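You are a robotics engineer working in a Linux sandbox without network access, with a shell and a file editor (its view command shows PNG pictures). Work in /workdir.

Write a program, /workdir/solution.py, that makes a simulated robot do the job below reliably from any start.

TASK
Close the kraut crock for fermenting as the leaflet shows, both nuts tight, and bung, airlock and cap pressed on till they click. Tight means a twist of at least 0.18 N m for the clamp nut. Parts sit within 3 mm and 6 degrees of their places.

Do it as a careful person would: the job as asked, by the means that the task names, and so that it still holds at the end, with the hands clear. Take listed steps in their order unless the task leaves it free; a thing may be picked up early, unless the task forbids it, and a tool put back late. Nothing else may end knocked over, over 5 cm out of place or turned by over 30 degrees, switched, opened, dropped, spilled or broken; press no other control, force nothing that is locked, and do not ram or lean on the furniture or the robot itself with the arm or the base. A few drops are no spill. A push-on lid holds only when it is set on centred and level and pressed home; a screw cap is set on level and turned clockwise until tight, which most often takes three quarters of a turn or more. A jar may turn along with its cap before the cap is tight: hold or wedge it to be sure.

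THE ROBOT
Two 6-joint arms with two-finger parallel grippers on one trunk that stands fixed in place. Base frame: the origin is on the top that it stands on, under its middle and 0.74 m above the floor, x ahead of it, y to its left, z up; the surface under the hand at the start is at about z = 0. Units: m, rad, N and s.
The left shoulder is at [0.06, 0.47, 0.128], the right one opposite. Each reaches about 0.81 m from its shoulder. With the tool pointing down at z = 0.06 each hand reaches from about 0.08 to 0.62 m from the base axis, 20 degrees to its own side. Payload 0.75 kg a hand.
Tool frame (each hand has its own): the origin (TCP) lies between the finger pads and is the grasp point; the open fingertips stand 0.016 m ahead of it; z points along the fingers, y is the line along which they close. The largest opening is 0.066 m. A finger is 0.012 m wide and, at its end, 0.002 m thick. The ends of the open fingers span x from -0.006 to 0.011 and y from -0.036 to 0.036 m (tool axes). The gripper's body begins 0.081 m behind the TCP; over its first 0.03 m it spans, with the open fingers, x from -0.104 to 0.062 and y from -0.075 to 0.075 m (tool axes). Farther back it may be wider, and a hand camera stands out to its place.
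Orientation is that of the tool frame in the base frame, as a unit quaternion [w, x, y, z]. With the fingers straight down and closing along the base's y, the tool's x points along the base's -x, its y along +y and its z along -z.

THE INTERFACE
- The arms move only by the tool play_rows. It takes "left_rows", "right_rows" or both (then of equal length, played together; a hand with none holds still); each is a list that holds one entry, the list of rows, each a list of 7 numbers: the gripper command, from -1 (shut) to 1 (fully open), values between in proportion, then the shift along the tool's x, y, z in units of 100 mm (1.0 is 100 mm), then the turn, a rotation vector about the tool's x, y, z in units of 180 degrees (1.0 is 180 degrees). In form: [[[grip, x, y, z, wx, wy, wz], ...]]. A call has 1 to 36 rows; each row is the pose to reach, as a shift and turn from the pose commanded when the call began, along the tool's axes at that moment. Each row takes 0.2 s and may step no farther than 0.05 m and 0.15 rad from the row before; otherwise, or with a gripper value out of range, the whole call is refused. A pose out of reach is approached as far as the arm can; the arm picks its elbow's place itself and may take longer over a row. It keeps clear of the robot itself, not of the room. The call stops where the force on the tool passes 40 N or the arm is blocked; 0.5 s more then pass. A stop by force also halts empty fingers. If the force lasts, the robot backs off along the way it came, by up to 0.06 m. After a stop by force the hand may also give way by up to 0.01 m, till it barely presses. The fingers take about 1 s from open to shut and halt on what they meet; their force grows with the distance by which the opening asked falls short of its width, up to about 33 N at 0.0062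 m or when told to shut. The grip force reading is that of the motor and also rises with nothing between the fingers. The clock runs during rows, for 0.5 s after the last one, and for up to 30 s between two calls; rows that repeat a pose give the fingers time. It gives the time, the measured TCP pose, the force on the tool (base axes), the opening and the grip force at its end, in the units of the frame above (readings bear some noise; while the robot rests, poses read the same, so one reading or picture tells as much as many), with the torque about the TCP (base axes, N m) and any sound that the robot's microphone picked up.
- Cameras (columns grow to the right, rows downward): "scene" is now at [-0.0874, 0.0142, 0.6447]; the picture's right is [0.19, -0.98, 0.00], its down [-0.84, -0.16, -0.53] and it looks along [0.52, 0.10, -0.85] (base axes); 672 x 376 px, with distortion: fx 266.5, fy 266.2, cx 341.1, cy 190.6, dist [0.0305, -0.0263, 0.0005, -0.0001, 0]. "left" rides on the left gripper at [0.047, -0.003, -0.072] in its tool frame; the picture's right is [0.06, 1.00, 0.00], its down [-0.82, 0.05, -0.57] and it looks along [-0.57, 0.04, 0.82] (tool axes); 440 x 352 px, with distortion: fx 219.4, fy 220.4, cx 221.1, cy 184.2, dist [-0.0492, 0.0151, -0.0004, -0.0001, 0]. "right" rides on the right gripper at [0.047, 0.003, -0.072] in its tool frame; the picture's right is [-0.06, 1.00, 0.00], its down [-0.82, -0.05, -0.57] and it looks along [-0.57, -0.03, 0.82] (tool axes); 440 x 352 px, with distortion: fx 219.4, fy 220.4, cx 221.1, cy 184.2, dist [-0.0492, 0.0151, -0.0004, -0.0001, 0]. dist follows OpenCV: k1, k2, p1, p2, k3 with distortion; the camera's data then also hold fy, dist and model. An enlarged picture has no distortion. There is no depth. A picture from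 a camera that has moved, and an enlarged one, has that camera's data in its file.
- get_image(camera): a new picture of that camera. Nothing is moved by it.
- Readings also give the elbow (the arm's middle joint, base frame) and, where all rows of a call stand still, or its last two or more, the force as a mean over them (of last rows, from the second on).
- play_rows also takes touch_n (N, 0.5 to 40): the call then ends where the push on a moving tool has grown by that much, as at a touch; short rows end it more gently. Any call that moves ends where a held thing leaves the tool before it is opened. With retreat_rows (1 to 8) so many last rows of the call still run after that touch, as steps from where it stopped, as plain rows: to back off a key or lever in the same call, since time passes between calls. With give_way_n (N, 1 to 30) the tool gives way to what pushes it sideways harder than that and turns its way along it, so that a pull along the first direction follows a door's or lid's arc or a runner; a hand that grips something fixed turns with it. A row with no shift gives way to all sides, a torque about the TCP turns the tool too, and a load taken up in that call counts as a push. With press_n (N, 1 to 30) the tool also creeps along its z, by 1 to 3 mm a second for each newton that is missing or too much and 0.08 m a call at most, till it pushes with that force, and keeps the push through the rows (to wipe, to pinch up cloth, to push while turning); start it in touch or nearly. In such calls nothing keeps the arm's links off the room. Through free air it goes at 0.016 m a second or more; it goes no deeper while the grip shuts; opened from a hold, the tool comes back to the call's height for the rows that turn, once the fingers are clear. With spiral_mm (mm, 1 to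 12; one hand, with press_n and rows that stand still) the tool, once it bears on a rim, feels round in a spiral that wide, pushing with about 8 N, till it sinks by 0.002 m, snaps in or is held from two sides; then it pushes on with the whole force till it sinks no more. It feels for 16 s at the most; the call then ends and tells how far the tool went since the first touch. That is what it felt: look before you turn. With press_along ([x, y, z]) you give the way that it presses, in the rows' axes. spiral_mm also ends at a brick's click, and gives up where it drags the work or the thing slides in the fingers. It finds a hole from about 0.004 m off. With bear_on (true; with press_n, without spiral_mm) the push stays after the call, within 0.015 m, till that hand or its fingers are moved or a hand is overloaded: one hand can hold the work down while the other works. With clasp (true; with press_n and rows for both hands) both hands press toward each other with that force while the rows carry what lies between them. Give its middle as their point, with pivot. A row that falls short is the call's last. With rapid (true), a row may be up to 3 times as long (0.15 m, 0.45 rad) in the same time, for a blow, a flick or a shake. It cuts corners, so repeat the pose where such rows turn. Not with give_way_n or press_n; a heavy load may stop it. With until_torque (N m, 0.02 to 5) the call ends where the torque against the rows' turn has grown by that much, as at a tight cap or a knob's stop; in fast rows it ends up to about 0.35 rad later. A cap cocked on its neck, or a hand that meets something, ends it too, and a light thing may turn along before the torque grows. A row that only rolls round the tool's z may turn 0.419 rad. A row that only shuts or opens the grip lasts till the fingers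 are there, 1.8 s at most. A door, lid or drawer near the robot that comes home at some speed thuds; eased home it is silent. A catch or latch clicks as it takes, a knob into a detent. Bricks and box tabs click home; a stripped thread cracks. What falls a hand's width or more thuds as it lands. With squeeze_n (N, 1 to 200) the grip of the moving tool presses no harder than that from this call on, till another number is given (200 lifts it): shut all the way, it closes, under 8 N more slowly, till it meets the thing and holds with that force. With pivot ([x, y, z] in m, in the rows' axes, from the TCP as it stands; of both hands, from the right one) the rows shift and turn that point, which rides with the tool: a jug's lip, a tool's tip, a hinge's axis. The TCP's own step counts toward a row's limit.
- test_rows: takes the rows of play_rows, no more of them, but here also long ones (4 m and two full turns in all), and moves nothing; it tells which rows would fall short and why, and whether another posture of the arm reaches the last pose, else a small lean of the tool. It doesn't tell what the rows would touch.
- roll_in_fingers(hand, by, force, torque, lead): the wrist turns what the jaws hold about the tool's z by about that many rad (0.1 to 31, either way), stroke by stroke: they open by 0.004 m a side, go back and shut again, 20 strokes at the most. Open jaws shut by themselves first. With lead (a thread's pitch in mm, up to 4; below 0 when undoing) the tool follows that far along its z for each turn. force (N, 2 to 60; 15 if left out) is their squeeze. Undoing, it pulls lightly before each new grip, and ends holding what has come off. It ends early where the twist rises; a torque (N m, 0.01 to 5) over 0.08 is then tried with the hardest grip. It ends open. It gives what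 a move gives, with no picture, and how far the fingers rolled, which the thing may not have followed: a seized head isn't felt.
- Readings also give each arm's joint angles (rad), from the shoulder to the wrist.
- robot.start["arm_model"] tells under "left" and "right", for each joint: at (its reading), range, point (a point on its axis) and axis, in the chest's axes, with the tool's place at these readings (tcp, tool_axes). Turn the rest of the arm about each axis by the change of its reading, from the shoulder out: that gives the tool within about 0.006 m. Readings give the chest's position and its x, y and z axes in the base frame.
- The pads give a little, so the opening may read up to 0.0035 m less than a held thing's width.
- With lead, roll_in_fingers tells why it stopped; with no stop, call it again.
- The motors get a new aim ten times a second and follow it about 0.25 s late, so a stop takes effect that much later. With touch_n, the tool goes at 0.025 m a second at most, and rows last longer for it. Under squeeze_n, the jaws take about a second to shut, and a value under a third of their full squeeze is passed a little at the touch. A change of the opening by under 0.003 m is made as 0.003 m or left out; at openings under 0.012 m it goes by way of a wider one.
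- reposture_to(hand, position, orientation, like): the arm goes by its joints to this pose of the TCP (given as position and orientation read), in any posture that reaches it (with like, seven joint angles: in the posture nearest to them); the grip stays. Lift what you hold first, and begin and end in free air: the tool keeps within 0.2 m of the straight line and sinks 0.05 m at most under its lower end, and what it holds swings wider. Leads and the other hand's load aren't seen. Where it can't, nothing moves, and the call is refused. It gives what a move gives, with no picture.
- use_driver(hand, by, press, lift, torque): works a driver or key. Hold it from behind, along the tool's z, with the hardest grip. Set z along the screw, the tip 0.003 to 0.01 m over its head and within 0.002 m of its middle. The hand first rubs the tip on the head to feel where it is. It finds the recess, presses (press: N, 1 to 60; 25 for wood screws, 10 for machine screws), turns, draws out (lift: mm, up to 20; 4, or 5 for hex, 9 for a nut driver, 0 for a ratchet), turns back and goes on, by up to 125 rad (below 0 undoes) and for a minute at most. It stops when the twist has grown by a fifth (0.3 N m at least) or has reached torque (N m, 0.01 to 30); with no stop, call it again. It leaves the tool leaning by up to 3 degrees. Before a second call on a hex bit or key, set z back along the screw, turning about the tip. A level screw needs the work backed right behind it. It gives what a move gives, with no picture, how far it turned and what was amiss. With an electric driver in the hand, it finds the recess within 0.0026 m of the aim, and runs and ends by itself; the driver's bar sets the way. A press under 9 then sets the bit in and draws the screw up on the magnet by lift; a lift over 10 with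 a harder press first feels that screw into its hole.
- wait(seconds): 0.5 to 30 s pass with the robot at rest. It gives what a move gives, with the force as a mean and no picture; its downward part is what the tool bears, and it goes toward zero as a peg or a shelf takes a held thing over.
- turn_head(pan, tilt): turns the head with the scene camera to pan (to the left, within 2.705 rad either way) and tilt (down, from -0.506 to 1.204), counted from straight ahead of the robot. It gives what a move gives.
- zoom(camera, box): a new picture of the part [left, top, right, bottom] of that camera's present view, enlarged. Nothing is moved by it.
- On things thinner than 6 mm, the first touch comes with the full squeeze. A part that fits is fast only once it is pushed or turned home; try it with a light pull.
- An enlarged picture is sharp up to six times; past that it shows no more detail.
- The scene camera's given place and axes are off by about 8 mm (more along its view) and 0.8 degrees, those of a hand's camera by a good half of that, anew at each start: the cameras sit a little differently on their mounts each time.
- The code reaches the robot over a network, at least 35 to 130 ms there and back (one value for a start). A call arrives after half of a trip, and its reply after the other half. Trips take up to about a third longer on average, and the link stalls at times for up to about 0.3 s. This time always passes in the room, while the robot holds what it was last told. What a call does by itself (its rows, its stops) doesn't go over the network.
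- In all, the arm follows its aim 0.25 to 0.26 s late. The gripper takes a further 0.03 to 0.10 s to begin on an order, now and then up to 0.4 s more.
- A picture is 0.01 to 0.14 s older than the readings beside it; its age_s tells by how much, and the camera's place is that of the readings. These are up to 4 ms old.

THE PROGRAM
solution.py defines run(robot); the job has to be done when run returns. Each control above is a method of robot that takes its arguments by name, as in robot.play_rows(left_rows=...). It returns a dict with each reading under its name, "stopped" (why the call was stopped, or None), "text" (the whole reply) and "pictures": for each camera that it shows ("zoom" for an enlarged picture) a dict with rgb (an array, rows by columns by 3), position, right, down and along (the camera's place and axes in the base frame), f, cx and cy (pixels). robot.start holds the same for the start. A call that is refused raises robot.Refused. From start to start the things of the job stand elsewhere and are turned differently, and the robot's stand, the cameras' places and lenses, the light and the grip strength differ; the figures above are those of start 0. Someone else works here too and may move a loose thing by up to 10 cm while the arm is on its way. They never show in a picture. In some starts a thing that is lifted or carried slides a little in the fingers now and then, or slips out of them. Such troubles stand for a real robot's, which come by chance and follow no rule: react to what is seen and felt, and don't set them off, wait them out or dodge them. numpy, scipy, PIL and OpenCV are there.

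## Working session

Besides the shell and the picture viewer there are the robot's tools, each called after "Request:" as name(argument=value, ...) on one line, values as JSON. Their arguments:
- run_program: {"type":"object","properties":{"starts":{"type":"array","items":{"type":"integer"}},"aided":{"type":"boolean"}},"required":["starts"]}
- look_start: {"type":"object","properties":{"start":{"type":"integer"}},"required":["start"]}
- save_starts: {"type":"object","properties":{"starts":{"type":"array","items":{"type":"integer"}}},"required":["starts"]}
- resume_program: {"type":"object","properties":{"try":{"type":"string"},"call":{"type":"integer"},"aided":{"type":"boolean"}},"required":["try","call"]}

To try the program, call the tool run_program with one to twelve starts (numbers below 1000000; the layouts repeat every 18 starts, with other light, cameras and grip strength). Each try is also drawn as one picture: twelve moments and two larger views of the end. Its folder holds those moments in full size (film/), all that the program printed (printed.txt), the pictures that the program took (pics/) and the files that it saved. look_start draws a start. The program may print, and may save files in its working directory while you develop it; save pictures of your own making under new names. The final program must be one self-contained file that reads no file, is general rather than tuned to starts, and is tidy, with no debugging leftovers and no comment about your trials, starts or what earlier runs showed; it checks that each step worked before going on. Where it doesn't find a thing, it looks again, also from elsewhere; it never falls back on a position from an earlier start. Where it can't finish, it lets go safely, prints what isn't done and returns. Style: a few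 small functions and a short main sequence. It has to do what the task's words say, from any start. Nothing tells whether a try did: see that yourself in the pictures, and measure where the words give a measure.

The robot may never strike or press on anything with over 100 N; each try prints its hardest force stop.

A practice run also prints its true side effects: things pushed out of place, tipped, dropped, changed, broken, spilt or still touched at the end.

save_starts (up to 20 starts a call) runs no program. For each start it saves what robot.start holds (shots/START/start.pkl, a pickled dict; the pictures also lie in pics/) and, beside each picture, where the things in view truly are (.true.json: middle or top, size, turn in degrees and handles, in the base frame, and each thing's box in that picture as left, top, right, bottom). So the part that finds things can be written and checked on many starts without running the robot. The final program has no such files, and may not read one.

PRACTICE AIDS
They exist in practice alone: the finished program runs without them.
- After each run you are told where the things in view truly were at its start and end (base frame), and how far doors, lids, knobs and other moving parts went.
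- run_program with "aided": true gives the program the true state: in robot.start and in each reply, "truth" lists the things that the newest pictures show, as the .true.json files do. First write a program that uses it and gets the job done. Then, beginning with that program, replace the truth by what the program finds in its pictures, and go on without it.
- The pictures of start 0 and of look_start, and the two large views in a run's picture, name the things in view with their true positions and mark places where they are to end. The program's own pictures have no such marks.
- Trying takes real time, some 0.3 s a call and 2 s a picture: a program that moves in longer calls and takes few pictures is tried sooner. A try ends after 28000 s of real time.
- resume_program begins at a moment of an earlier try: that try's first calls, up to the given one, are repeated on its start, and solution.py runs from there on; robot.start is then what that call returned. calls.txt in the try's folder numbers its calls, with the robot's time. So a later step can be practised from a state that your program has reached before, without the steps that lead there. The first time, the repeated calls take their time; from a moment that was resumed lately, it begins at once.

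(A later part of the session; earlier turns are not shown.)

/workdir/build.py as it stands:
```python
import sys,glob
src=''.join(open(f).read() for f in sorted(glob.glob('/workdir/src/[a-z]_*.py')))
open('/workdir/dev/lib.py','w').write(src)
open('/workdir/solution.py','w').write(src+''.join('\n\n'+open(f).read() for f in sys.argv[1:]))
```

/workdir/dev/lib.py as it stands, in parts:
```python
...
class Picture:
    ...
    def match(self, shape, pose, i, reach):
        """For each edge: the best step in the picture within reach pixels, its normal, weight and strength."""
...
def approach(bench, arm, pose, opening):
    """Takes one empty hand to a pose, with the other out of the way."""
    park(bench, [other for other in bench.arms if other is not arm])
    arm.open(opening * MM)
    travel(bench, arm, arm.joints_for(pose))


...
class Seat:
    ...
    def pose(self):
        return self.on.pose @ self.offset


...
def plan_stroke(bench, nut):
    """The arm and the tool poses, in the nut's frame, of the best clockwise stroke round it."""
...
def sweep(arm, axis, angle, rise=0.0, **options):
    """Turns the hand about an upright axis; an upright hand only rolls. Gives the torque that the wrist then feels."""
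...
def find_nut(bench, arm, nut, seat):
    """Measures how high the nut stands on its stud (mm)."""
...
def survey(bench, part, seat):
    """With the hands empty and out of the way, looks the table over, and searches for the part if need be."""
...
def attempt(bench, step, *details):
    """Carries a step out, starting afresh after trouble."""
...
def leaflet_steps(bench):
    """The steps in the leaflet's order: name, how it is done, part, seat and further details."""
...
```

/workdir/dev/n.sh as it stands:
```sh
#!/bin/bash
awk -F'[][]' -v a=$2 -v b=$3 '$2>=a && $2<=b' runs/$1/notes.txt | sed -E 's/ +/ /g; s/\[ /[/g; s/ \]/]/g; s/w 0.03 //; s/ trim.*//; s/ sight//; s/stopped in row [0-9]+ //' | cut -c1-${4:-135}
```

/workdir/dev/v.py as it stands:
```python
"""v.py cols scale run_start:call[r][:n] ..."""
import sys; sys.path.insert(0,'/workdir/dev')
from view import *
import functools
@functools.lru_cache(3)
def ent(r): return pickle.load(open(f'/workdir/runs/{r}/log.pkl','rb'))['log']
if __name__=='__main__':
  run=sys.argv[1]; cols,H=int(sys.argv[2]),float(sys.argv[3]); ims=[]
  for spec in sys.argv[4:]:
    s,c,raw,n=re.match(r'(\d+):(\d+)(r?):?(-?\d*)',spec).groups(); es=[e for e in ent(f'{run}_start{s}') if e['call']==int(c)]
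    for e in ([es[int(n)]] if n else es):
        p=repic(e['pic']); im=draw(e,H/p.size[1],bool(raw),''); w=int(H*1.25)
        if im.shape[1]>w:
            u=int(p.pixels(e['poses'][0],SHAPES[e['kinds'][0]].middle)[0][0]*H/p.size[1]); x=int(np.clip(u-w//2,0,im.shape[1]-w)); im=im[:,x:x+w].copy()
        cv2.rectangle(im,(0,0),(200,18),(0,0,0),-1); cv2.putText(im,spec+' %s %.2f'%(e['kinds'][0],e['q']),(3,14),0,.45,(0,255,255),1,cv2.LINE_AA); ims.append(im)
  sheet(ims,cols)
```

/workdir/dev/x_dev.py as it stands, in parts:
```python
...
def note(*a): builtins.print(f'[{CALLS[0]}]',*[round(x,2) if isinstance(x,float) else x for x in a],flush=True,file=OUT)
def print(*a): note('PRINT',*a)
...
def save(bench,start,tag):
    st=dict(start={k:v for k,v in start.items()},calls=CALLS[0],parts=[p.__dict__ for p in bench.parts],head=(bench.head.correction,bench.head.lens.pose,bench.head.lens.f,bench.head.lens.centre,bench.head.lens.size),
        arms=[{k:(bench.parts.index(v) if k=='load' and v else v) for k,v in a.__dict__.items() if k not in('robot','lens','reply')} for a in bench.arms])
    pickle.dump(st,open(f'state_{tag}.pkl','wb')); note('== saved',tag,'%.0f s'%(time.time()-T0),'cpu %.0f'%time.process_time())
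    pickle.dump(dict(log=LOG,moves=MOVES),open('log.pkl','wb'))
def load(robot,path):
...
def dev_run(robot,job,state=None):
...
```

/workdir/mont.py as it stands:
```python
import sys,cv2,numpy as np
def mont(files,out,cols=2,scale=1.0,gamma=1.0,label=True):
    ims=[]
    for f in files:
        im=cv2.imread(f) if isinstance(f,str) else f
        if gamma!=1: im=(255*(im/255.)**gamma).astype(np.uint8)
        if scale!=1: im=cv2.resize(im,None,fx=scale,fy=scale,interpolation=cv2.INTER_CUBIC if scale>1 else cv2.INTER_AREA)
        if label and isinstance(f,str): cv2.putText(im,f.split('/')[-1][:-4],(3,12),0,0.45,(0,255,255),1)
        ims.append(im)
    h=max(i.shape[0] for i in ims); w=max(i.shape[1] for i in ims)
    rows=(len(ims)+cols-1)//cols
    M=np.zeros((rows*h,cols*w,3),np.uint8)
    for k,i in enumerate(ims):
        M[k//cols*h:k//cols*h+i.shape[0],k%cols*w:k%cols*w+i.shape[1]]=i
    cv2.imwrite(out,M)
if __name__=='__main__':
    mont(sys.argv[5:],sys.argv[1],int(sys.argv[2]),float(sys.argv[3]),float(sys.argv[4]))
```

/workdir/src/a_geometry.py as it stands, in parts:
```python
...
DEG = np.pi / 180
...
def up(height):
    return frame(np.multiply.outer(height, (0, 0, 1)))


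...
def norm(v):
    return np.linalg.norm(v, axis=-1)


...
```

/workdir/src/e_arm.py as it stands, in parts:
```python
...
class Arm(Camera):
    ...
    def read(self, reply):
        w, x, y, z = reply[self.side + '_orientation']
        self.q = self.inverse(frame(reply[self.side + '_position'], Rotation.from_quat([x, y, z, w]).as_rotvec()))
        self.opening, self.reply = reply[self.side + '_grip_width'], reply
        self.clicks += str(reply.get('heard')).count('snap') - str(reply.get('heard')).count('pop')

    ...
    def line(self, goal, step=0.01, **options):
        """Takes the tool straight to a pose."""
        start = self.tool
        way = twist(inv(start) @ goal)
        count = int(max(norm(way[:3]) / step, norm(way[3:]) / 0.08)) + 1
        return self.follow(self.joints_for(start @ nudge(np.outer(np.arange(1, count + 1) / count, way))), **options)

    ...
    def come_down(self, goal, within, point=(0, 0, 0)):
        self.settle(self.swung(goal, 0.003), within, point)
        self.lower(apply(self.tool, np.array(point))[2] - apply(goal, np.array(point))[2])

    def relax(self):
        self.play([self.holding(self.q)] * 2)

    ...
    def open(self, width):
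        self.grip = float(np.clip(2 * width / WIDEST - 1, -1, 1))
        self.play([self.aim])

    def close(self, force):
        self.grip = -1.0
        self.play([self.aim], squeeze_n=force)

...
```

```bash
cd /workdir; cat > tmp/nu2.py <<'EOF'
import sys,re; sys.path.insert(0,'/workdir/dev')
from util import *
L=pickle.load(open(f'/workdir/runs/034_start6/log.pkl','rb'))['log']
e=[e for e in L if e['tag']=='sight' and e['call']>1800][1]
print([t for t in e['truth'] if 'nut' in t['name'] or 'lid' in t['name']])
EOF
python3 tmp/nu2.py; ls runs/034_start6; dev/n.sh 034_start6 1640 1820 170 | grep -E ' h ' ;  dev/n.sh 034_start1 3000 3560 170 | grep -E ' h ' | awk 'NR<6 || NR%4==0'; dev/n.sh 034_start7 700 900 170 | grep ' h '
```

```text
[{'name': 'crock lid', 'centre': [0.481, 0.103, 0.136], 'size': [0.188, 0.138, 0.026], 'yaw': 82.0, 'tilt': 0, 'foot_top_z': [0.123, 0.15]}, {'name': 'clamp nut', 'centre': [0.471, 0.023, 0.142], 'size': [0.028, 0.028, 0.015], 'yaw': -41.0, 'tilt': 0, 'foot_top_z': [0.135, 0.15]}, {'name': 'clamp nut', 'centre': [0.491, 0.181, 0.143], 'size': [0.028, 0.028, 0.015], 'yaw': 8.0, 'tilt': 0, 'foot_top_z': [0.136, 0.151]}]
calls.txt
film
film.png
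log.pkl
notes.txt
pics
printed.txt
solution.py
state_bell.pkl
state_bung.pkl
state_cap.pkl
state_chk1.pkl
state_chk2.pkl
state_cup.pkl
state_grid.pkl
state_lid.pkl
state_ready.pkl
state_run1.pkl
state_seal.pkl
state_stone1.pkl
state_stone2.pkl
state_tight1.pkl
state_tight2.pkl
[1658] h 137.0 turn 310 T 0.29 dev [1.6 0.7 -1.7] M [0.3, -0.08, 0.29] lag6 16 [([489, 181, 143], 97, 0)]
[1675] h 135.7 turn 14 T 0.26 dev [0.7 -0.4 -2.5] M [0.16, 0.43, 0.27] lag6 20 [([489, 181, 143], 86, 0)]
[1689] h 135.6 turn 14 T 0.24 dev [-0.5 1.4 -1.7] M [0.11, 0.15, 0.29] lag6 17 [([490, 181, 143], 73, 0)]
[1703] h 135.7 turn 13 T 0.23 dev [0.4 0.5 -1.7] M [0.26, 0.19, 0.26] lag6 17 [([490, 181, 143], 61, 0)]
[1718] h 135.4 turn 14 T 0.24 dev [-0.3 0.6 -2.2] M [0.09, 0.41, 0.25] lag6 15 [([490, 181, 143], 48, 0)]
[1732] h 135.0 turn 14 T 0.16 dev [-0.1 0.1 -4.6] M [0.01, 0.1, 0.1] lag6 12 [([490, 181, 143], 35, 0)]
[1744] h 135.2 turn 4 T inf dev [0.4 0.3 -0.4] M [-0.02, -0.32, -0.29] lag6 0 [([490, 181, 143], 33, 0)]
[1764] h 135.3 turn 7 T 0.24 dev [1.1 -0.3 1.9] M [0.3, 0.26, 0.26] lag6 45 [([490, 181, 143], 27, 0)]
[1781] h 135.5 turn 11 T 0.26 dev [0.8 0. -2.6] M [-0.24, -0.39, 0.25] lag6 40 [([491, 181, 143], 17, 0)]
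[1797] h 135.3 turn 10 T 0.29 dev [0.5 0.3 -0.3] M [-0.13, -0.1, 0.25] lag6 46 [([491, 181, 143], 7, 0)]
[1813] h 135.2 turn 10 T 0.26 dev [-0.3 0.3 1.5] M [-0.08, 0.04, 0.27] lag6 44 [([491, 181, 143], -1, 0)]
[3022] h 136.7 turn 309 T 0.17 dev [5.8 2.3 -6.4] M [-0.12, -0.04, 0.17] lag6 15 [([467, 156, 143], -11, 0)]
[3044] h 135.3 turn 15 T 0.08 dev [0.1 0.6 -5.6] M [0.18, 0.47, 0.12] lag6 11 [([467, 156, 143], -25, 0)]
[3056] h 135.5 turn 7 T inf dev [0.8 -0.1 -0.9] M [0.01, -0.25, -0.25] lag6 0 [([467, 156, 143], -31, 0)]
[3076] h 135.5 turn 10 T 0.20 dev [0.4 -0.1 0.5] M [0.21, 0.68, 0.21] lag6 38 [([467, 156, 143], -41, 0)]
[3092] h 135.4 turn 12 T 0.18 dev [0.1 -0.3 -0.8] M [0.07, -0.03, 0.16] lag6 28 [([467, 156, 143], -48, 0)]
[3139] h 135.3 turn 12 T 0.10 dev [0.6 -1. -5.6] M [-0.15, -0.54, 0.1] lag6 29 [([468, 156, 143], -81, 0)]
[3208] h 135.3 turn 10 T 0.23 dev [0.3 -0.4 -4.7] M [0.0, -0.15, 0.23] lag6 44 [([468, 156, 143], -108, 0)]
[3272] h 135.2 turn 11 T 0.21 dev [0.5 -1. -2.] M [0.44, 0.1, 0.22] lag6 39 [([467, 156, 143], -144, 0)]
[3332] h 135.3 turn 13 T inf dev [0.3 -0.3 2.2] M [0.08, 0.17, -0.24] lag6 0 [([468, 156, 143], -172, 0)]
[3395] h 135.1 turn 11 T 0.19 dev [1.4 -1. -0.] M [0.36, 0.54, 0.14] lag6 32 [([469, 156, 143], 153, 0)]
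[3457] h 135.5 turn 12 T 0.23 dev [0.1 0. -3.3] M [-0.19, -0.22, 0.13] lag6 33 [([469, 156, 143], 125, 0)]
[3519] h 135.2 turn 2 T inf dev [0.6 0.2 -3.3] M [-0.04, -0.1, -0.3] lag6 0 [([469, 156, 143], 101, 0)]
[712] h 136.3 turn 75 T inf dev [0.1 0.3 -1.2] M [-0.06, -0.11, -0.31] lag6 0 [([291, 151, 142], -139, 0)]
[728] h 136.2 turn 10 T 0.25 dev [0.5 -0.7 -0.4] M [0.0, 0.05, 0.2] lag6 37 [([291, 151, 142], -142, 0)]
[742] h 135.8 turn 9 T 0.34 dev [0.7 -1.3 -1.1] M [0.42, 0.12, 0.3] lag6 40 [([291, 151, 142], -146, 0)]
[756] h 135.5 turn 10 T 0.33 dev [1.1 -1.5 0.4] M [0.44, 0.04, 0.31] lag6 41 [([291, 151, 142], -148, 0)]
[769] h 135.9 turn 10 T 0.31 dev [0.9 -0.9 -0.4] M [-0.03, -0.08, 0.34] lag6 44 [([291, 151, 142], -150, 0)]
[799] h 136.6 turn 310 T 0.05 dev [0.3 3.8 -3.5] M [-0.33, 0.01, 0.05] lag6 11 [([451, 155, 143], -96, 0)]
[819] h 136.2 turn 309 T 0.33 dev [1.1 0.3 -3.5] M [-0.03, 0.12, 0.33] lag6 25 [([451, 155, 143], -38, 0)]
[838] h 135.7 turn 11 T 0.32 dev [0.4 1.5 -1.3] M [-0.21, -0.22, 0.34] lag6 24 [([451, 155, 143], -38, 0)]
[855] h 135.6 turn 12 T 0.29 dev [0.4 1.4 -0.5] M [0.1, 0.47, 0.33] lag6 29 [([451, 155, 142], -38, 0)]
[870] h 135.2 turn 11 T 0.33 dev [1.3 -0.1 -3.2] M [0.08, 0.36, 0.36] lag6 27 [([451, 155, 142], -38, 0)]
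[884] h 134.9 turn 12 T 0.32 dev [0.7 1.2 -0.] M [-0.3, -0.31, 0.32] lag6 19 [([451, 155, 143], -38, 0)]
```

```bash
cd /workdir; cat dev/view.py | head -40; grep -n 'sight nut' runs/034_start6/notes.txt | awk -F'[][]' '$2>1640 && $2<1700' | cut -c1-150
```

```text
"""view.py run cols scale call[r][:n] ... : overlays of logged measurements (n: index among that call's entries)"""
import sys; sys.path.insert(0,'/workdir/dev')
from util import *
import os,re
def entries(run): return pickle.load(open(glob.glob(f'/workdir/runs/{run}*/log.pkl')[0],'rb'))['log']
def draw(e,scale,raw=False,label=''):
    pic=repic(e['pic']); im=cv2.resize((255*(pic.rgb[...,::-1]/255.)**.7).astype(np.uint8),None,fx=scale,fy=scale,interpolation=cv2.INTER_CUBIC if scale>1 else cv2.INTER_AREA)
    bodies=[(SHAPES[k],p) for k,p in zip(e['kinds'],e['poses'])]; D=pic.depths(bodies)
    for n,(sh,T) in enumerate([] if raw else bodies):
        for u,v in (pic.pixels(T,sh.points[pic.visible(sh,T,D)])[0]+.5)*scale-.5: cv2.circle(im,(int(round(u*8)),int(round(v*8))),5,(255,0,255) if n==0 else (0,255,0),-1,cv2.LINE_AA,3)
    cv2.putText(im,label+' %s %.2f'%(e['kinds'][0],e['q']),(3,14),0,.45,(0,255,255),1,cv2.LINE_AA); return im
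def sheet(ims,cols):
    h=max(i.shape[0] for i in ims); w=max(i.shape[1] for i in ims); out=np.zeros((h*-(-len(ims)//cols),w*cols,3),np.uint8)
    for n,i in enumerate(ims): out[n//cols*h:n//cols*h+i.shape[0],n%cols*w:n%cols*w+i.shape[1]]=i
    cv2.imwrite('/workdir/tmp/a.png',out)
if __name__=='__main__':
    if os.path.exists('/workdir/tmp/a.png'): os.remove('/workdir/tmp/a.png')
    run,cols,scale=sys.argv[1],int(sys.argv[2]),float(sys.argv[3]); L=entries(run); ims=[]
    for spec in sys.argv[4:]:
        c,raw,n=re.match(r'(\d+)(r?):?(\d*)',spec).groups(); es=[e for e in L if e['call']==int(c)]
        ims+=[draw(e,scale,bool(raw),spec) for e in ([es[int(n)]] if n else es)]
    sheet(ims,cols)
213:[1647]  sight nut l 0.76 0.8 own 0.71/0.64 [ 79.8  -0.4 144.3] true [ 79.5  -0.7 144. ] 0 mis [ 0.5 -3.5  0.6] trim [ 1.2  0.3 -1. ]
215:[1667]  sight nut l 0.75 0.82 own 0.70/0.72 [ 79.8   0.7 143. ] true [ 79.5  -0.7 143. ] 0 mis [ 0.8 -4.8  0.6] trim [ 0.4  0.2 -1.1]
217:[1681]  sight nut l 0.79 0.83 own 0.79/0.70 [ 79.8   0.8 142.9] true [ 79.4   0.3 143. ] 0 mis [ 0.8 -4.9  2.3] trim [ 1.1 -0.  -1.1]
219:[1695]  sight nut l 0.75 0.82 own 0.76/0.70 [ 79.7   0.7 143. ] true [ 79.5  -0.7 143. ] 0 mis [ 0.8 -4.8  1.3] trim [ 0.4  0.3 -1. ]
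```

```bash
cd /workdir; python3 dev/v.py 034 3 352 6:1667r:0 6:1681r:0 6:1695r:0 6:1667r:1 1:1500r:0 2>&1 | tail -1; grep 'sight nut' runs/034_start1/notes.txt | awk -F'[][]' '$2>1490 && $2<1530' | cut -c1-50
```

```text
IndexError: list index out of range
[1504]  sight nut l 0.67 0.64 own 0.53/0.49 [-79.8
[1518]  sight nut l 0.67 0.62 own 0.54/0.25 [-79.6
```

View /workdir/tmp/a.png

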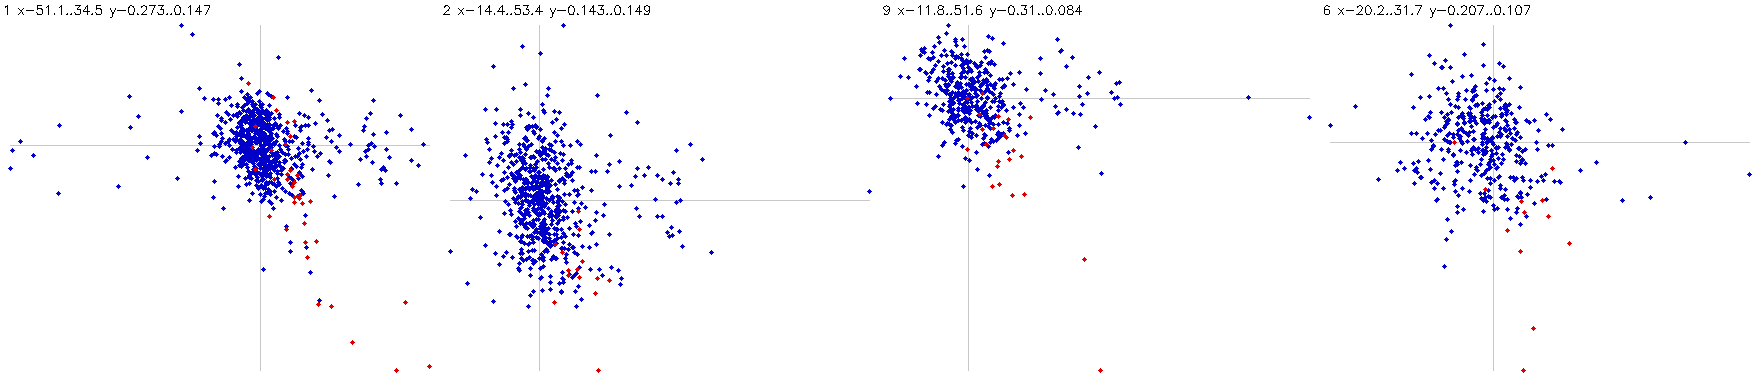

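```bash
cd /workdir; python3 dev/v.py 034 3 352 6:1667r:0 6:1681r:0 6:1695r:0 6:1667r:1 1:1504r:0 1:1518r:0 2>&1 | tail -1
```

```text
(no output)
```

View /workdir/tmp/a.png

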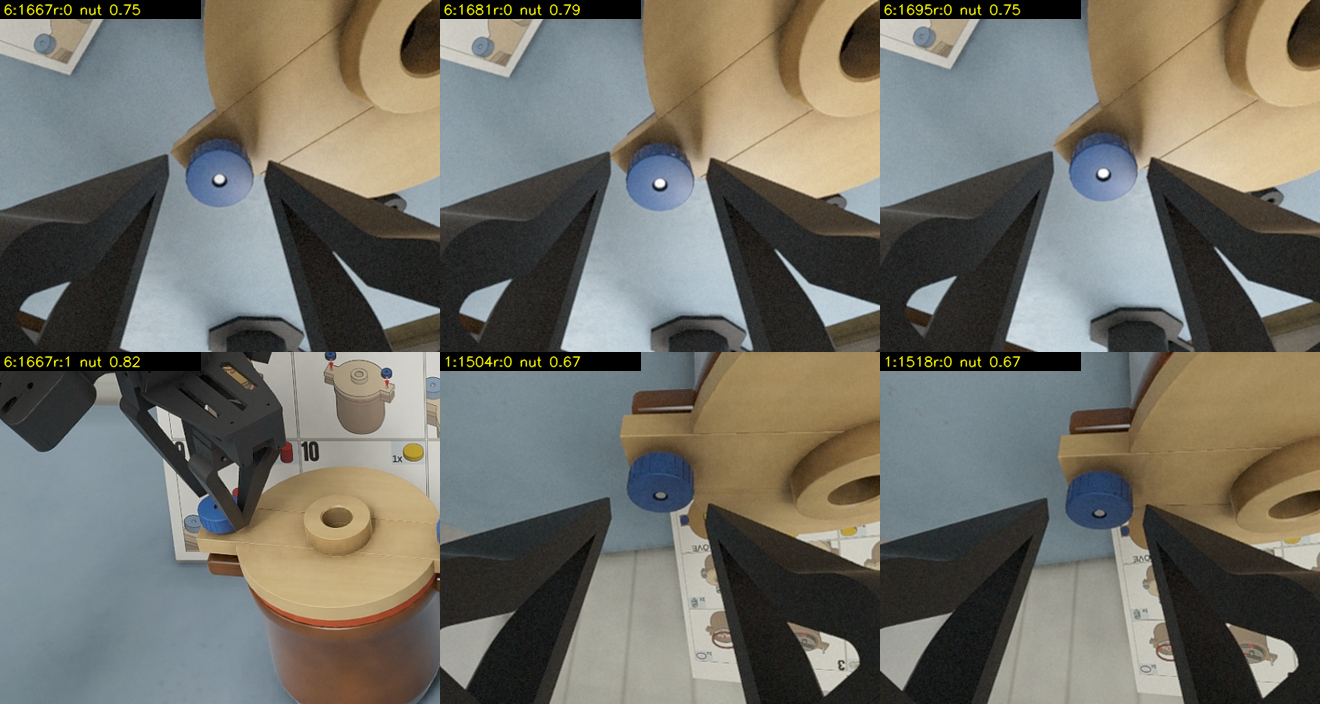

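```bash
cd /workdir; cat > tmp/nu3.py <<'EOF'
import sys,re; sys.path.insert(0,'/workdir/dev')
from util import *
run,s,a,b=sys.argv[1],sys.argv[2],int(sys.argv[3]),int(sys.argv[4])
D=pickle.load(open(f'/workdir/runs/{run}_start{s}/log.pkl','rb')); M={m['call']:m for m in D['moves']}
prev=None
for l in open(f'/workdir/runs/{run}_start{s}/notes.txt'):
    m=re.match(r'\[(\d+)\] h ([\d.]+) turn (-?\d+) T (\S+) dev \[(.*?)\].*\[(\d+), (-?\d+), (\d+)\], (-?\d+), (\d+)',l)
    if m:
        c=int(m[1]); y=int(m[9]); d=None if prev is None else (prev-y+30)%360-30; prev=y
        if a<=c<=b and m[4]!='inf':
            ms=[M[k] for k in range(c-5,c) if k in M and 'side' in M[k]][-4:]; sd=ms[-1]['side']
            print(c,m[3],'>',d,'T',m[4],'dev',' '.join(m[5].split()),'| dz',*['%.1f'%((x['tool'][2,3]-ms[0]['tool'][2,3])*1e3) for x in ms[1:]],'| Fz',*['%.0f'%x['reply'][sd+'_force'][2] for x in ms],'| w',*['%.1f'%(x['reply'][sd+'_grip_width']*1e3) for x in ms],'| lag6',*['%.0f'%((x['aim']-x['q'])[5]*1e3) for x in ms[1:]],'G',ms[-1]['reply'][sd+'_grasp_force'],m[8],m[10])
EOF
python3 tmp/nu3.py 034 9 900 1550; echo; python3 tmp/nu3.py 034 6 1640 1820;  echo; python3 tmp/nu3.py 034 16 1200 1480 | tail -9
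```

```text
909 99 > 95 T 0.12 dev -0.2 -1.2 -3.6 | dz -2.8 -2.6 -2.5 | Fz 6 -5 3 -2 | w 41.4 41.4 26.6 26.6 | lag6 0 0 11 G 31.8 142 0
944 10 > 1 T 0.16 dev -0.8 3.7 -1.4 | dz 0.2 0.1 0.2 | Fz 7 6 3 6 | w 26.6 26.6 26.6 26.6 | lag6 28 33 31 G 32.0 142 0
962 10 > 1 T 0.17 dev -0.1 3. -2.9 | dz -0.2 -0.0 -0.1 | Fz 7 6 -2 6 | w 26.6 26.6 26.6 26.6 | lag6 31 33 31 G 32.1 142 0
981 10 > 8 T 0.06 dev -0.4 1.3 -4.2 | dz -0.0 -0.0 -0.2 | Fz 0 6 5 7 | w 26.6 26.6 26.6 26.6 | lag6 20 29 18 G 31.6 142 0
1020 11 > 10 T 0.01 dev -0.8 -0.2 -3.9 | dz 0.2 0.3 0.3 | Fz 1 -4 5 5 | w 26.6 26.6 26.6 27.0 | lag6 32 34 41 G 32.2 142 0
1050 11 > 0 T 0.15 dev -0.7 2.6 -4.2 | dz -0.0 -0.1 -0.2 | Fz -1 6 6 6 | w 26.6 26.6 26.6 26.6 | lag6 34 31 20 G 32.2 142 0
1084 11 > 1 T 0.15 dev -1.2 1.9 -0.9 | dz 0.0 0.1 0.0 | Fz 4 6 6 6 | w 26.6 26.6 26.6 27.0 | lag6 34 30 23 G 32.1 142 0
1121 11 > 11 T 0.03 dev -0.2 0.5 -4.4 | dz -0.0 -0.0 0.0 | Fz -0 6 5 1 | w 26.6 26.6 26.6 26.6 | lag6 27 28 29 G 32.3 142 0
1156 10 > 0 T 0.19 dev -0.4 2.9 -3.3 | dz -0.0 -0.1 -0.3 | Fz 2 5 2 7 | w 26.6 26.6 26.6 26.6 | lag6 26 30 31 G 31.9 142 0
1174 11 > 11 T 0.03 dev -0.9 0.7 -4.2 | dz -0.0 -0.0 0.1 | Fz -0 6 5 5 | w 26.3 26.6 26.6 26.6 | lag6 23 17 22 G 31.9 142 0
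1205 10 > 3 T 0.23 dev -0.7 1.3 -3.7 | dz 0.0 -0.1 -0.0 | Fz 3 -2 5 6 | w 26.6 26.6 26.6 26.6 | lag6 46 52 32 G 32.3 142 0
1223 9 > -1 T 0.17 dev -0.2 3. -0.7 | dz 0.1 -0.0 -0.0 | Fz 6 7 7 4 | w 26.6 26.6 26.6 26.6 | lag6 33 41 47 G 32.3 142 0
1239 12 > 8 T 0.02 dev 0. 1.5 -4. | dz -0.0 -0.1 -0.1 | Fz 1 6 6 7 | w 26.6 26.6 26.6 26.6 | lag6 32 35 32 G 32.3 142 0
1273 12 > 11 T 0.05 dev 0.5 0.8 -4.6 | dz -0.0 -0.0 -0.0 | Fz 12 7 7 6 | w 26.6 26.6 26.6 26.6 | lag6 23 29 25 G 31.8 142 0
1309 12 > 0 T 0.27 dev -0.5 1.6 3. | dz 0.1 -0.2 -0.2 | Fz 6 7 6 6 | w 26.6 26.6 27.0 27.0 | lag6 33 30 30 G 32.0 142 0
1324 13 > -1 T 0.22 dev -0.9 2.3 -4.1 | dz -0.2 -0.0 -0.2 | Fz 8 8 7 5 | w 26.6 26.6 27.0 27.0 | lag6 26 25 16 G 32.2 142 0
1339 13 > 0 T 0.20 dev -1.1 1.3 -1.9 | dz -0.2 -0.3 -0.2 | Fz 0 -0 6 -0 | w 26.6 26.6 27.0 27.0 | lag6 22 30 18 G 31.8 142 0
1354 13 > 7 T 0.15 dev -0.7 1.6 -4.7 | dz -0.2 -0.4 -0.3 | Fz -0 3 6 7 | w 26.6 26.6 26.6 26.6 | lag6 34 17 11 G 32.2 142 0
1386 9 > -1 T 0.25 dev -0.9 2.3 -2.1 | dz -0.2 -0.3 -0.1 | Fz 5 7 5 7 | w 26.6 26.6 26.6 26.6 | lag6 31 38 26 G 31.6 142 1
1403 8 > -1 T 0.29 dev 0.3 3.1 -3.4 | dz -0.1 -0.1 -0.1 | Fz -3 8 6 6 | w 26.6 26.6 26.6 26.6 | lag6 37 33 32 G 32.2 142 1
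1432 310 > 194 T 0.11 dev 1. 0.6 -2.1 | dz -0.9 | Fz 3 5 | w 26.6 26.6 | lag6 4 G 31.8 143 0
1450 309 > 252 T 0.09 dev 1.1 0.5 -2.5 | dz -0.9 | Fz 4 -5 | w 26.6 26.6 | lag6 11 G 32.5 143 0
1483 11 > 6 T 0.20 dev 0.3 -1.1 -2.4 | dz -0.1 -0.1 -0.1 | Fz 6 -0 0 6 | w 26.6 26.6 26.6 26.6 | lag6 31 44 44 G 31.9 143 0
1500 9 > 4 T 0.30 dev 0.5 -0.5 -1.9 | dz -0.1 -0.1 -0.2 | Fz 2 -3 3 4 | w 26.3 26.3 26.3 26.6 | lag6 51 47 45 G 32.1 143 0
1514 9 > 0 T 0.33 dev 0.1 0.5 0.5 | dz -0.1 0.0 0.3 | Fz 0 5 -0 1 | w 26.6 26.6 26.3 26.6 | lag6 51 47 43 G 31.6 143 0
1529 9 > 0 T 0.33 dev 0.2 -0.4 -0.6 | dz 0.0 0.1 0.2 | Fz 7 -6 -9 -8 | w 26.6 26.6 26.6 26.6 | lag6 55 49 40 G 31.4 143 0
1545 9 > 0 T 0.32 dev 0.3 -0.3 0.6 | dz -0.1 -0.1 -0.1 | Fz 1 -4 1 1 | w 26.6 26.6 26.6 26.6 | lag6 51 45 44 G 32.1 143 0

1658 310 > 217 T 0.29 dev 1.6 0.7 -1.7 | dz -0.8 | Fz 4 0 | w 26.6 26.6 | lag6 16 G 33.7 143 0
1675 14 > 11 T 0.26 dev 0.7 -0.4 -2.5 | dz -0.0 -0.0 -0.1 | Fz 5 6 6 6 | w 26.3 26.3 26.6 26.6 | lag6 21 19 20 G 33.0 143 0
1689 14 > 13 T 0.24 dev -0.5 1.4 -1.7 | dz -0.1 -0.1 -0.1 | Fz 0 4 11 0 | w 26.6 26.6 26.6 26.6 | lag6 13 19 17 G 32.6 143 0
1703 13 > 12 T 0.23 dev 0.4 0.5 -1.7 | dz 0.0 0.0 -0.1 | Fz 10 10 3 4 | w 26.6 26.6 26.6 26.6 | lag6 16 20 17 G 32.2 143 0
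1718 14 > 13 T 0.24 dev -0.3 0.6 -2.2 | dz 0.0 0.0 -0.0 | Fz -0 1 3 2 | w 26.6 26.6 26.6 26.6 | lag6 11 16 15 G 32.8 143 0
1732 14 > 13 T 0.16 dev -0.1 0.1 -4.6 | dz 0.1 -0.0 0.1 | Fz 12 2 2 -2 | w 26.3 26.3 26.3 26.3 | lag6 19 12 12 G 32.7 143 0
1764 7 > 6 T 0.24 dev 1.1 -0.3 1.9 | dz -0.1 -0.0 -0.3 | Fz 4 5 2 4 | w 26.6 26.6 26.6 26.6 | lag6 41 45 45 G 33.0 143 0
1781 11 > 10 T 0.26 dev 0.8 0. -2.6 | dz -0.0 -0.0 0.1 | Fz 7 -2 2 -15 | w 26.6 26.6 26.6 26.6 | lag6 40 46 40 G 33.4 143 0
1797 10 > 10 T 0.29 dev 0.5 0.3 -0.3 | dz -0.0 -0.0 -0.0 | Fz -2 -4 -3 -2 | w 27.0 26.6 26.6 26.6 | lag6 44 43 46 G 32.9 143 0
1813 10 > 8 T 0.26 dev -0.3 0.3 1.5 | dz -0.1 -0.1 -0.1 | Fz -0 -1 8 -0 | w 26.6 26.6 26.6 26.6 | lag6 43 46 44 G 32.7 143 0

1347 8 > 2 T 0.20 dev 0.3 -0.1 -1.6 | dz -0.0 -0.0 -0.3 | Fz 7 -5 -1 4 | w 26.5 26.5 26.5 26.5 | lag6 34 35 44 G 33.0 142 0
1364 11 > 1 T 0.21 dev 1.8 0.2 -1.9 | dz -0.1 0.0 0.2 | Fz 2 -1 -2 -6 | w 26.5 26.5 26.5 26.5 | lag6 39 39 38 G 32.8 142 0
1379 11 > 1 T 0.21 dev 1.3 -0.1 -2. | dz 0.0 -0.0 0.0 | Fz 3 -2 -1 -2 | w 26.5 26.5 26.5 26.5 | lag6 42 35 40 G 32.8 142 0
1395 12 > 1 T 0.20 dev -0.5 -0.6 -1.5 | dz -0.2 -0.1 -0.1 | Fz -1 1 -0 -1 | w 26.7 26.5 26.5 26.5 | lag6 40 32 35 G 33.0 142 0
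1410 11 > 1 T 0.18 dev 0.8 0.3 0.5 | dz -0.1 -0.0 0.1 | Fz 5 -2 -6 -7 | w 26.7 26.5 26.5 26.5 | lag6 42 34 37 G 33.0 142 0
1426 11 > 1 T 0.24 dev 0.2 -0.2 0.3 | dz -0.0 0.1 0.2 | Fz 7 -6 -3 -4 | w 26.7 26.7 26.5 26.5 | lag6 44 37 34 G 32.8 142 0
1440 11 > 1 T 0.27 dev 1.2 0. -0.2 | dz -0.1 -0.2 -0.1 | Fz 3 1 9 2 | w 26.7 26.7 26.5 26.5 | lag6 46 41 38 G 33.1 142 0
1453 10 > 2 T 0.26 dev 2.3 0.2 0.8 | dz -0.0 0.2 0.1 | Fz 7 -4 -1 1 | w 26.7 26.7 26.7 26.5 | lag6 46 44 44 G 32.3 142 0
1467 10 > 1 T 0.32 dev 0.1 -0.2 -0.4 | dz -0.2 -0.2 -0.2 | Fz 6 1 4 1 | w 26.7 26.7 26.7 26.5 | lag6 44 42 42 G 32.5 142 0
```

```bash
cd /workdir; cat > dev/x_e.py <<'EOF'
def tr(arm,near):
    t=arm.robot.zoom(camera=arm.side,box=[0,0,440,352]).get('truth',[])
    n=[x for x in t if 'nut' in x['name'] and norm(np.array(x['centre'][:2])-near[:2])<.04]; l=[x for x in t if 'lid' in x['name'] and x['centre'][2]>.1]
    if not n: return None
    x=n[0]; return x['yaw'],'%d/%d/%d'%(round(x['foot_top_z'][0]*1e3)-100,round(x['centre'][2]*1e3)-100,round(x['foot_top_z'][1]*1e3)-100)+(' L%d/%d/%d'%(round(l[0]['foot_top_z'][0]*1e3)-100,round(l[0]['centre'][2]*1e3)-100,round(l[0]['foot_top_z'][1]*1e3)-100) if l else '')
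def fine(bench,nut,seat,strokes):
    nut.pose = seat.pose @ up(nut.pose[2, 3] - seat.pose[2, 3])
    arm,stroke=plan_stroke(bench,nut); approach(bench,arm,up(.02)@nut.pose@stroke[0],42); cum=0; prev=None; last=''
    for k in range(strokes):
        h=find_nut(bench,arm,nut,seat); start=nut.pose@stroke[0]
        arm.come_down(up(.001)@start,1.0); arm.close(200); out=[]; turned=0; stall=0
        for i in range(15):
            T=sweep(arm,nut.pose,-20*DEG); turned+=20*DEG; r=tr(arm,nut.middle)
            if r:
                d=0 if prev is None else (prev-r[0]+90)%360-90; prev=r[0]; cum+=d; stall=stall+1 if d<2 else 0
                out.append('%d:%.2f'%(cum,T)+(' <%s>'%r[1] if r[1]!=last else '')); last=r[1]
            if stall>=4: break
        note('FINE h %.1f'%h,*out)
        arm.relax(); arm.open(.042); arm.line(up(.004)@arm.tool); sweep(arm,nut.pose,turned)
    arm.line(up(.02)@arm.tool)
def job(bench,save):
    S=leaflet_steps(bench); _,_,nut,seat,_=S[7]
    attempt(bench,fit_part,screw,nut,seat,3); save('e1')
    survey(bench,nut,seat); fine(bench,nut,seat,7); save('e2')
def run(robot): dev_run(robot,job,'/workdir/runs/034_start7/state_seal.pkl')
EOF
python3 build.py dev/x_dev.py dev/x_e.py
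```

```text
(no output)
```

Request:
resume_program(try="034_start7", call=305, aided=true)

```text
start 7: the program ran to its end; ended at 907 s after 282 calls; force stops 0; side effects: none; picture: runs/035_start7/film.png
truly, at the start (base frame, m): kraut crock middle [0.372, 0.152, 0.075], turned -1.0 degrees; pressing grid middle [0.184, 0.326, 0.019], turned -66.0 degrees; weight stone middle [0.329, 0.32, 0.016], turned -54.0 degrees; weight stone middle [0.421, 0.366, 0.016], turned 77.0 degrees; rubber seal middle [0.303, 0.554, 0.004], turned -64.0 degrees; crock lid middle [0.37, -0.151, 0.013], turned -86.0 degrees; airlock bell middle [0.124, -0.326, 0.015], turned 85.0 degrees; clamp nut middle [0.16, 0.029, 0.008], turned -18.0 degrees; clamp nut middle [0.194, 0.158, 0.008], turned -134.0 degrees; rubber bung middle [0.484, -0.12, 0.012], turned -7.0 degrees; airlock cup middle [0.415, 0.023, 0.017], turned -171.0 degrees; dust cap middle [0.149, -0.193, 0.006], turned -138.0 degrees; airlock holder middle [0.235, -0.07, 0.012], turned -90.0 degrees; kraut crock leaflet middle [0.644, 0.1, 0.133], turned -90.0 degrees
truly, at the end (base frame, m): kraut crock middle [0.376, 0.155, 0.075], turned -1.0 degrees; pressing grid middle [0.377, 0.154, 0.094], turned -44.0 degrees; weight stone middle [0.38, 0.183, 0.094], turned -2.0 degrees; weight stone middle [0.376, 0.126, 0.094], turned -178.0 degrees; rubber seal middle [0.376, 0.155, 0.119], turned -136.0 degrees; crock lid middle [0.37, -0.151, 0.013], turned -86.0 degrees; airlock bell middle [0.124, -0.326, 0.015], turned 85.0 degrees; clamp nut middle [0.16, 0.029, 0.008], turned -18.0 degrees; clamp nut middle [0.456, 0.153, 0.142], turned -28.0 degrees; rubber bung middle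 [0.484, -0.12, 0.012], turned -7.0 degrees; airlock cup middle [0.415, 0.023, 0.017], turned -171.0 degrees; dust cap middle [0.149, -0.193, 0.006], turned -138.0 degrees; kraut crock leaflet middle [0.644, 0.1, 0.133], turned -90.0 degrees; airlock holder middle [0.235, -0.07, 0.012], turned -90.0 degrees
EXC Trouble('the arm was held up: stopped in row 5 (left hand): the held thing left the tool; the comman
```

```bash
cd /workdir; grep -E ' h [0-9]|PRINT|EXC|STOP|SOUND' runs/035_start7/notes.txt | cut -c1-420
```

```text
[363] h 141.1 turn 310 T 0.05 dev [-0.2  0.8 -3.8] M [0.12, -0.15, 0.05] w 0.03 lag6 8 [([452, 151, 148], 24, 0)]
[382] h 139.7 turn 310 T 0.07 dev [-0.8  1.2 -4.1] M [0.07, -0.14, 0.07] w 0.03 lag6 8 [([452, 152, 147], 74, 0)]
[401] h 139.4 turn 310 T 0.05 dev [ 0.3  1.  -2.2] M [-0.16, -0.44, 0.06] w 0.03 lag6 6 [([452, 152, 146], 124, 0)]
[421] h 138.3 turn 310 T 0.07 dev [ 2.3  1.7 -4.4] M [0.22, 0.3, 0.06] w 0.03 lag6 4 [([453, 153, 145], 175, 0)]
[477] FINE h 137.4 0:0.09 <37/45/52> 20:0.09 40:0.06 60:0.11 80:0.08 99:0.08 119:0.08 139:0.03 159:0.06 178:0.06 <37/44/52> 198:0.08 218:0.11 238:0.12 258:0.03 277:0.07
[521] FINE h 136.8 297:0.10 317:0.06 336:0.09 356:0.08 <36/44/52> 377:0.08 <36/44/51> 396:0.08 416:0.09 436:0.07 456:0.05 476:0.09 496:0.05 516:0.07 536:0.09 <36/43/51> 556:0.09 577:0.08
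[563] FINE h 136.0 596:0.07 616:0.06 636:0.03 656:0.06 676:0.09 696:0.07 716:0.10 <35/43/51> 736:0.07 <35/43/50> 756:0.06 776:0.07 796:0.11 816:0.09 836:0.07 855:0.11 875:0.05
[586] STOP stopped in row 5 (left hand): the held thing left the tool
[587] EXC (Trouble('the arm was held up: stopped in row 5 (left hand): the held thing left the tool; the commanded pose is now the measured one'), ['fine', 'sweep', 'follow', 'g', 'play'])
```

```bash
cd /workdir; python3 - <<'EOF'
import sys; sys.path.insert(0,'/workdir/dev')
from util import *
for m in pickle.load(open('runs/035_start7/log.pkl','rb'))['moves']:
    if m['call']>558 and 'side' in m:
        r=m['reply']; print(m['call'],(m['tool'][:3,3]*1e3).round(1),'q6 %.0f'%(m['q'][5]/DEG),'lag %.0f'%((m['aim']-m['q'])[5]*1e3),r['left_moment'],r['left_force'],r['left_grip_width'],r['left_grasp_force'])
EOF
```

```text
560 [466.1 150.6 158. ] q6 112 lag 7 [0.3, 0.43, 0.1] [12.7, -9.4, 6.9] 0.0264 33.2
562 [466.2 150.5 158. ] q6 132 lag 3 [0.28, 0.35, 0.04] [8.1, -7.0, 3.4] 0.0264 32.7
564 [466.2 150.5 158. ] q6 132 lag -1 [0.09, 0.01, 0.02] [1.0, -2.3, -1.0] 0.0264 33.6
565 [466.  150.3 158.1] q6 132 lag -1 [0.22, 0.15, 0.03] [1.3, -1.0, -1.3] 0.0425 0.0
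566 [465.6 150.8 161. ] q6 132 lag -1 [-0.16, -0.39, 0.01] [-9.6, 8.1, -9.1] 0.0425 0.2
570 [466.2 150.3 165.3] q6 -168 lag -6 [-0.1, -0.21, -0.04] [-8.4, 6.5, -6.0] 0.0425 0.1
573 [467.2 149.5 162.8] q6 -166 lag 5 [0.1, 0.05, 0.04] [14.4, -10.7, 2.3] 0.0425 0.0
574 [466.2 150.9 160.9] q6 -166 lag -3 [0.32, 0.21, -0.02] [13.2, -10.5, 6.4] 0.0425 0.0
575 [466.  151.  160.7] q6 -166 lag -3 [0.17, 0.14, -0.02] [1.6, 0.1, 2.8] 0.0425 0.0
576 [465.8 151.1 155. ] q6 -166 lag -2 [-0.26, -0.25, 0.0] [-18.2, 13.5, -6.5] 0.0425 0.0
577 [465.6 151.  154.5] q6 -166 lag -1 [-0.14, 0.06, -0.03] [-7.9, 7.4, 0.0] 0.0264 33.0
578 [465.7 151.  154.6] q6 -147 lag 17 [-0.03, -0.6, 0.31] [-9.9, 6.7, -8.8] 0.0264 32.4
580 [465.5 149.9 154.7] q6 -128 lag 28 [-0.17, -0.54, 0.46] [-10.3, 5.9, -10.3] 0.0266 33.0
582 [463.8 145.7 154.7] q6 -109 lag 15 [-0.23, -0.48, 0.22] [-4.1, -0.8, -6.7] 0.0259 32.6
584 [459.7 142.7 154.8] q6 -89 lag 4 [-0.3, -0.11, 0.06] [-1.5, -1.0, -2.8] 0.0235 32.3
```

```bash
cd /workdir; python3 - <<'EOF'
import sys; sys.path.insert(0,'/workdir/dev')
from util import *
import re
for s in (1,6,9,4,7,8,14,16):
    L=pickle.load(open(f'runs/034_start{s}/log.pkl','rb'))['log']; N=open(f'runs/034_start{s}/notes.txt').read()
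    marks={t:int(c) for c,t in re.findall(r'\[(\d+)\] == saved (\w+)',N)}; out=[]; last=None
    for e in L:
        if e['tag']=='sight' and marks['seal']<=e['call']<=marks['tight1']+60:
            f=lambda n:['%d/%d/%d t%d'%(round(t['foot_top_z'][0]*1e3)-100,round(t['centre'][2]*1e3)-100,round(t['foot_top_z'][1]*1e3)-100,t['tilt']) for t in e['truth'] if n in t['name'] and .1<t['centre'][2]<.139]
            v=f('lid')+f('seal')
            if len(v)==2 and v!=last: out.append('%d:%s'%(e['call'],v)); last=v
    print(s,{k:marks[k] for k in('lid','run1','tight2','tight1')},*out[:6],'...',out[-1])
EOF
```

```text
1 {'lid': 393, 'run1': 550, 'tight2': 2998, 'tight1': 3556} 393:['23/36/49 t0', '15/19/23 t0'] 1074:['23/37/51 t1', '15/19/23 t0'] 1101:['23/37/51 t1', '15/19/24 t0'] 1119:['23/37/51 t1', '15/19/23 t0'] 1136:['23/37/51 t1', '15/19/24 t0'] 2558:['23/37/51 t1', '15/19/23 t0'] ... 3294:['23/36/49 t0', '15/19/23 t0']
6 {'lid': 406, 'run1': 545, 'tight2': 1632, 'tight1': 1818} 406:['23/36/49 t0', '15/19/23 t0'] 997:['23/37/51 t1', '15/19/23 t0'] 1013:['23/37/51 t1', '15/19/24 t0'] 1647:['23/37/51 t1', '15/19/23 t0'] 1667:['23/36/50 t0', '15/19/23 t0'] 1709:['23/36/50 t0', '15/19/24 t0'] ... 1865:['23/36/50 t0', '15/19/23 t0']
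9 {'lid': 374, 'run1': 520, 'tight2': 1408, 'tight1': 1550} 374:['23/36/49 t0', '15/19/23 t0'] 916:['23/37/51 t1', '15/19/24 t0'] 1441:['23/36/50 t0', '15/19/24 t0'] 1459:['23/36/49 t0', '15/19/23 t0'] ... 1459:['23/36/49 t0', '15/19/23 t0']
4 {'lid': 343, 'run1': 488, 'tight2': 936, 'tight1': 1049} 343:['23/36/49 t0', '15/19/23 t0'] 835:['23/36/50 t0', '15/19/23 t0'] 848:['23/37/51 t1', '15/19/24 t0'] 968:['23/36/50 t0', '15/19/23 t0'] 986:['23/36/49 t0', '15/19/23 t0'] ... 986:['23/36/49 t0', '15/19/23 t0']
7 {'lid': 392, 'run1': 531, 'tight2': 774, 'tight1': 889} 392:['23/36/49 t0', '15/19/23 t0'] 718:['23/37/51 t1', '15/19/24 t0'] 808:['23/36/50 t0', '15/19/23 t0'] 828:['23/36/49 t0', '15/19/23 t0'] ... 828:['23/36/49 t0', '15/19/23 t0']
8 {'lid': 433, 'run1': 723, 'tight2': 980, 'tight1': 1255} 433:['23/36/49 t0', '15/19/23 t0'] 916:['23/37/51 t1', '15/19/24 t0'] 955:['23/37/51 t1', '15/20/24 t0'] 967:['23/37/51 t1', '15/19/24 t0'] 1044:['23/36/50 t0', '15/19/24 t0'] 1073:['23/36/50 t0', '15/19/23 t0'] ... 1090:['23/36/49 t0', '15/19/23 t0']
14 {'lid': 582, 'run1': 911, 'tight2': 1188, 'tight1': 1479} 582:['23/36/49 t0', '15/19/23 t0'] 1125:['23/37/51 t1', '15/19/24 t0'] 1237:['23/36/50 t0', '15/19/24 t0'] 1255:['23/36/50 t0', '15/19/23 t0'] 1297:['23/36/49 t0', '15/19/23 t0'] ... 1297:['23/36/49 t0', '15/19/23 t0']
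16 {'lid': 740, 'run1': 1103, 'tight2': 1472, 'tight1': 1642} 740:['23/36/49 t0', '15/19/23 t0'] 1317:['23/37/51 t1', '15/19/24 t0'] 1519:['23/36/50 t0', '15/19/24 t0'] 1534:['23/36/50 t0', '15/19/23 t0'] 1567:['23/36/49 t0', '15/19/23 t0'] ... 1567:['23/36/49 t0', '15/19/23 t0']
```

```bash
cd /workdir; cat > tmp/nu4.py <<'EOF'
import sys,re; sys.path.insert(0,'/workdir/dev')
from util import *
for rs in sys.argv[1:]:
    L=pickle.load(open(f'/workdir/runs/{rs}/log.pkl','rb'))['log']; N=open(f'/workdir/runs/{rs}/notes.txt').read()
    P=[(int(m[1]),int(m[2])) for m in re.finditer(r'\[(\d+)\] h [\d.]+ turn (-?\d+)',N)]
    tr={}
    for e in L:
        if e['tag']!='sight' or e['kinds'][0]!='nut': continue
        c=[t for t in e['truth'] if t['name']=='kraut crock']
        if not c: continue
        m=e['poses'][0][:3,3]; n=[t for t in e['truth'] if 'nut' in t['name'] and norm(np.array(t['centre'][:2])-m[:2])<.02]
        if not n or n[0]['centre'][2]>.1495: continue
        n=n[0]; c=c[0]; side=np.sign((np.array(n['centre'])-c['centre'])[:2]@(np.cos(c['yaw']*DEG),np.sin(c['yaw']*DEG)))
        tr.setdefault(side,{})[e['call']]=(n['yaw']-c['yaw'],round((n['centre'][2]+sum(n['foot_top_z']))/3*1e3-100,2))
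    for side,d in tr.items():
        ks=sorted(d); cum=0; out=[]; last=None
        for a,b in zip([ks[0]]+ks,ks):
            cmd=[t for c,t in P if a<c<b]; cmd=cmd[0] if cmd else 0
            cum+=(d[a][0]-d[b][0]-cmd+300)%360-300+cmd if cmd>100 else (d[a][0]-d[b][0]+90)%360-90
            if d[b][1]!=last: out.append('%d:%.1f'%(cum,d[b][1])); last=d[b][1]
        print(rs,int(side),'total %d'%cum,'y0 %d'%d[ks[0]][0],'|',*out[:14])
EOF
python3 tmp/nu4.py 034_start{1,6,9,4,7,8,14,16} | cut -c1-200
```

```text
034_start1 1 total 2127 y0 6 | 0:48.3 310:47.7 620:46.7 930:45.7 1238:45.3 1576:44.3 1874:43.3 1970:43.0 1991:42.7
034_start1 -1 total 2390 y0 -190 | 0:48.3 239:47.7 399:47.3 559:46.7 716:46.3 957:45.7 1116:45.3 1279:44.7 1438:44.3 1678:43.7 1837:43.3 1999:42.7 2158:42.3
034_start6 1 total 1919 y0 44 | 0:48.3 310:47.7 617:46.7 926:45.7 1234:45.3 1524:44.3 1831:43.3
034_start6 -1 total 2409 y0 -241 | 0:48.3 180:47.7 360:47.3 541:46.7 720:46.3 942:45.7 1123:45.3 1303:44.7 1483:44.3 1661:43.7 1838:43.3 2018:42.7 2195:42.3 2393:42.0
034_start9 -1 total 2160 y0 -68 | 0:49.3 1:48.3 310:47.7 619:46.7 929:45.7 1239:45.3 1548:44.3 1819:43.3 2106:42.7
034_start9 1 total 2314 y0 223 | 0:48.3 207:47.7 409:47.3 617:46.7 720:46.3 924:45.7 1126:45.3 1334:44.7 1436:44.3 1637:43.7 1841:43.3 2045:42.7 2239:42.3
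034_start4 1 total 2159 y0 -268 | 0:48.3 309:47.7 619:46.7 927:45.7 1236:45.3 1544:44.3 1854:43.3 2159:42.3
034_start4 -1 total 2244 y0 -68 | 0:48.3 242:47.7 363:47.3 605:46.7 727:46.3 968:45.7 1090:45.3 1332:44.7 1453:44.3 1696:43.7 1817:43.3 2060:42.7 2182:42.3
034_start7 1 total 2160 y0 -39 | 0:48.3 309:47.7 619:46.7 929:45.7 1238:45.3 1547:44.3 1859:43.3 2160:42.3
034_start7 -1 total 2250 y0 -59 | 0:48.3 310:47.7 621:46.7 931:45.7 1239:45.3 1549:44.3 1857:43.3 2166:42.3
034_start8 -1 total 2211 y0 177 | 0:48.3 181:47.7 365:47.3 546:46.7 729:46.3 912:45.7 1092:45.3 1271:44.7 1452:44.3 1637:43.7 1820:43.3 2003:42.7 2157:42.3
034_start8 1 total 2250 y0 30 | 0:48.3 310:47.7 619:46.7 930:45.7 1236:45.3 1546:44.3 1855:43.3 2164:42.3
034_start14 1 total 2161 y0 -134 | 0:48.3 184:47.7 365:47.3 547:46.7 726:46.3 905:45.7 1085:45.3 1265:44.7 1446:44.3 1627:43.7 1806:43.3 1998:42.7 2158:42.3
034_start14 -1 total 2242 y0 -123 | 0:48.3 308:47.7 617:46.7 925:45.7 1235:45.3 1545:44.3 1855:43.3 2165:42.3
034_start16 -1 total 2159 y0 -9 | 0:48.3 242:47.7 402:47.3 563:46.7 724:46.3 886:45.7 1126:45.3 1289:44.7 1451:44.3 1641:43.7 1860:43.3 1969:42.7 2159:42.3
034_start16 1 total 2253 y0 -83 | 0:48.3 309:47.7 616:46.7 925:45.7 1234:45.3 1543:44.3 1853:43.3 2162:42.3
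```

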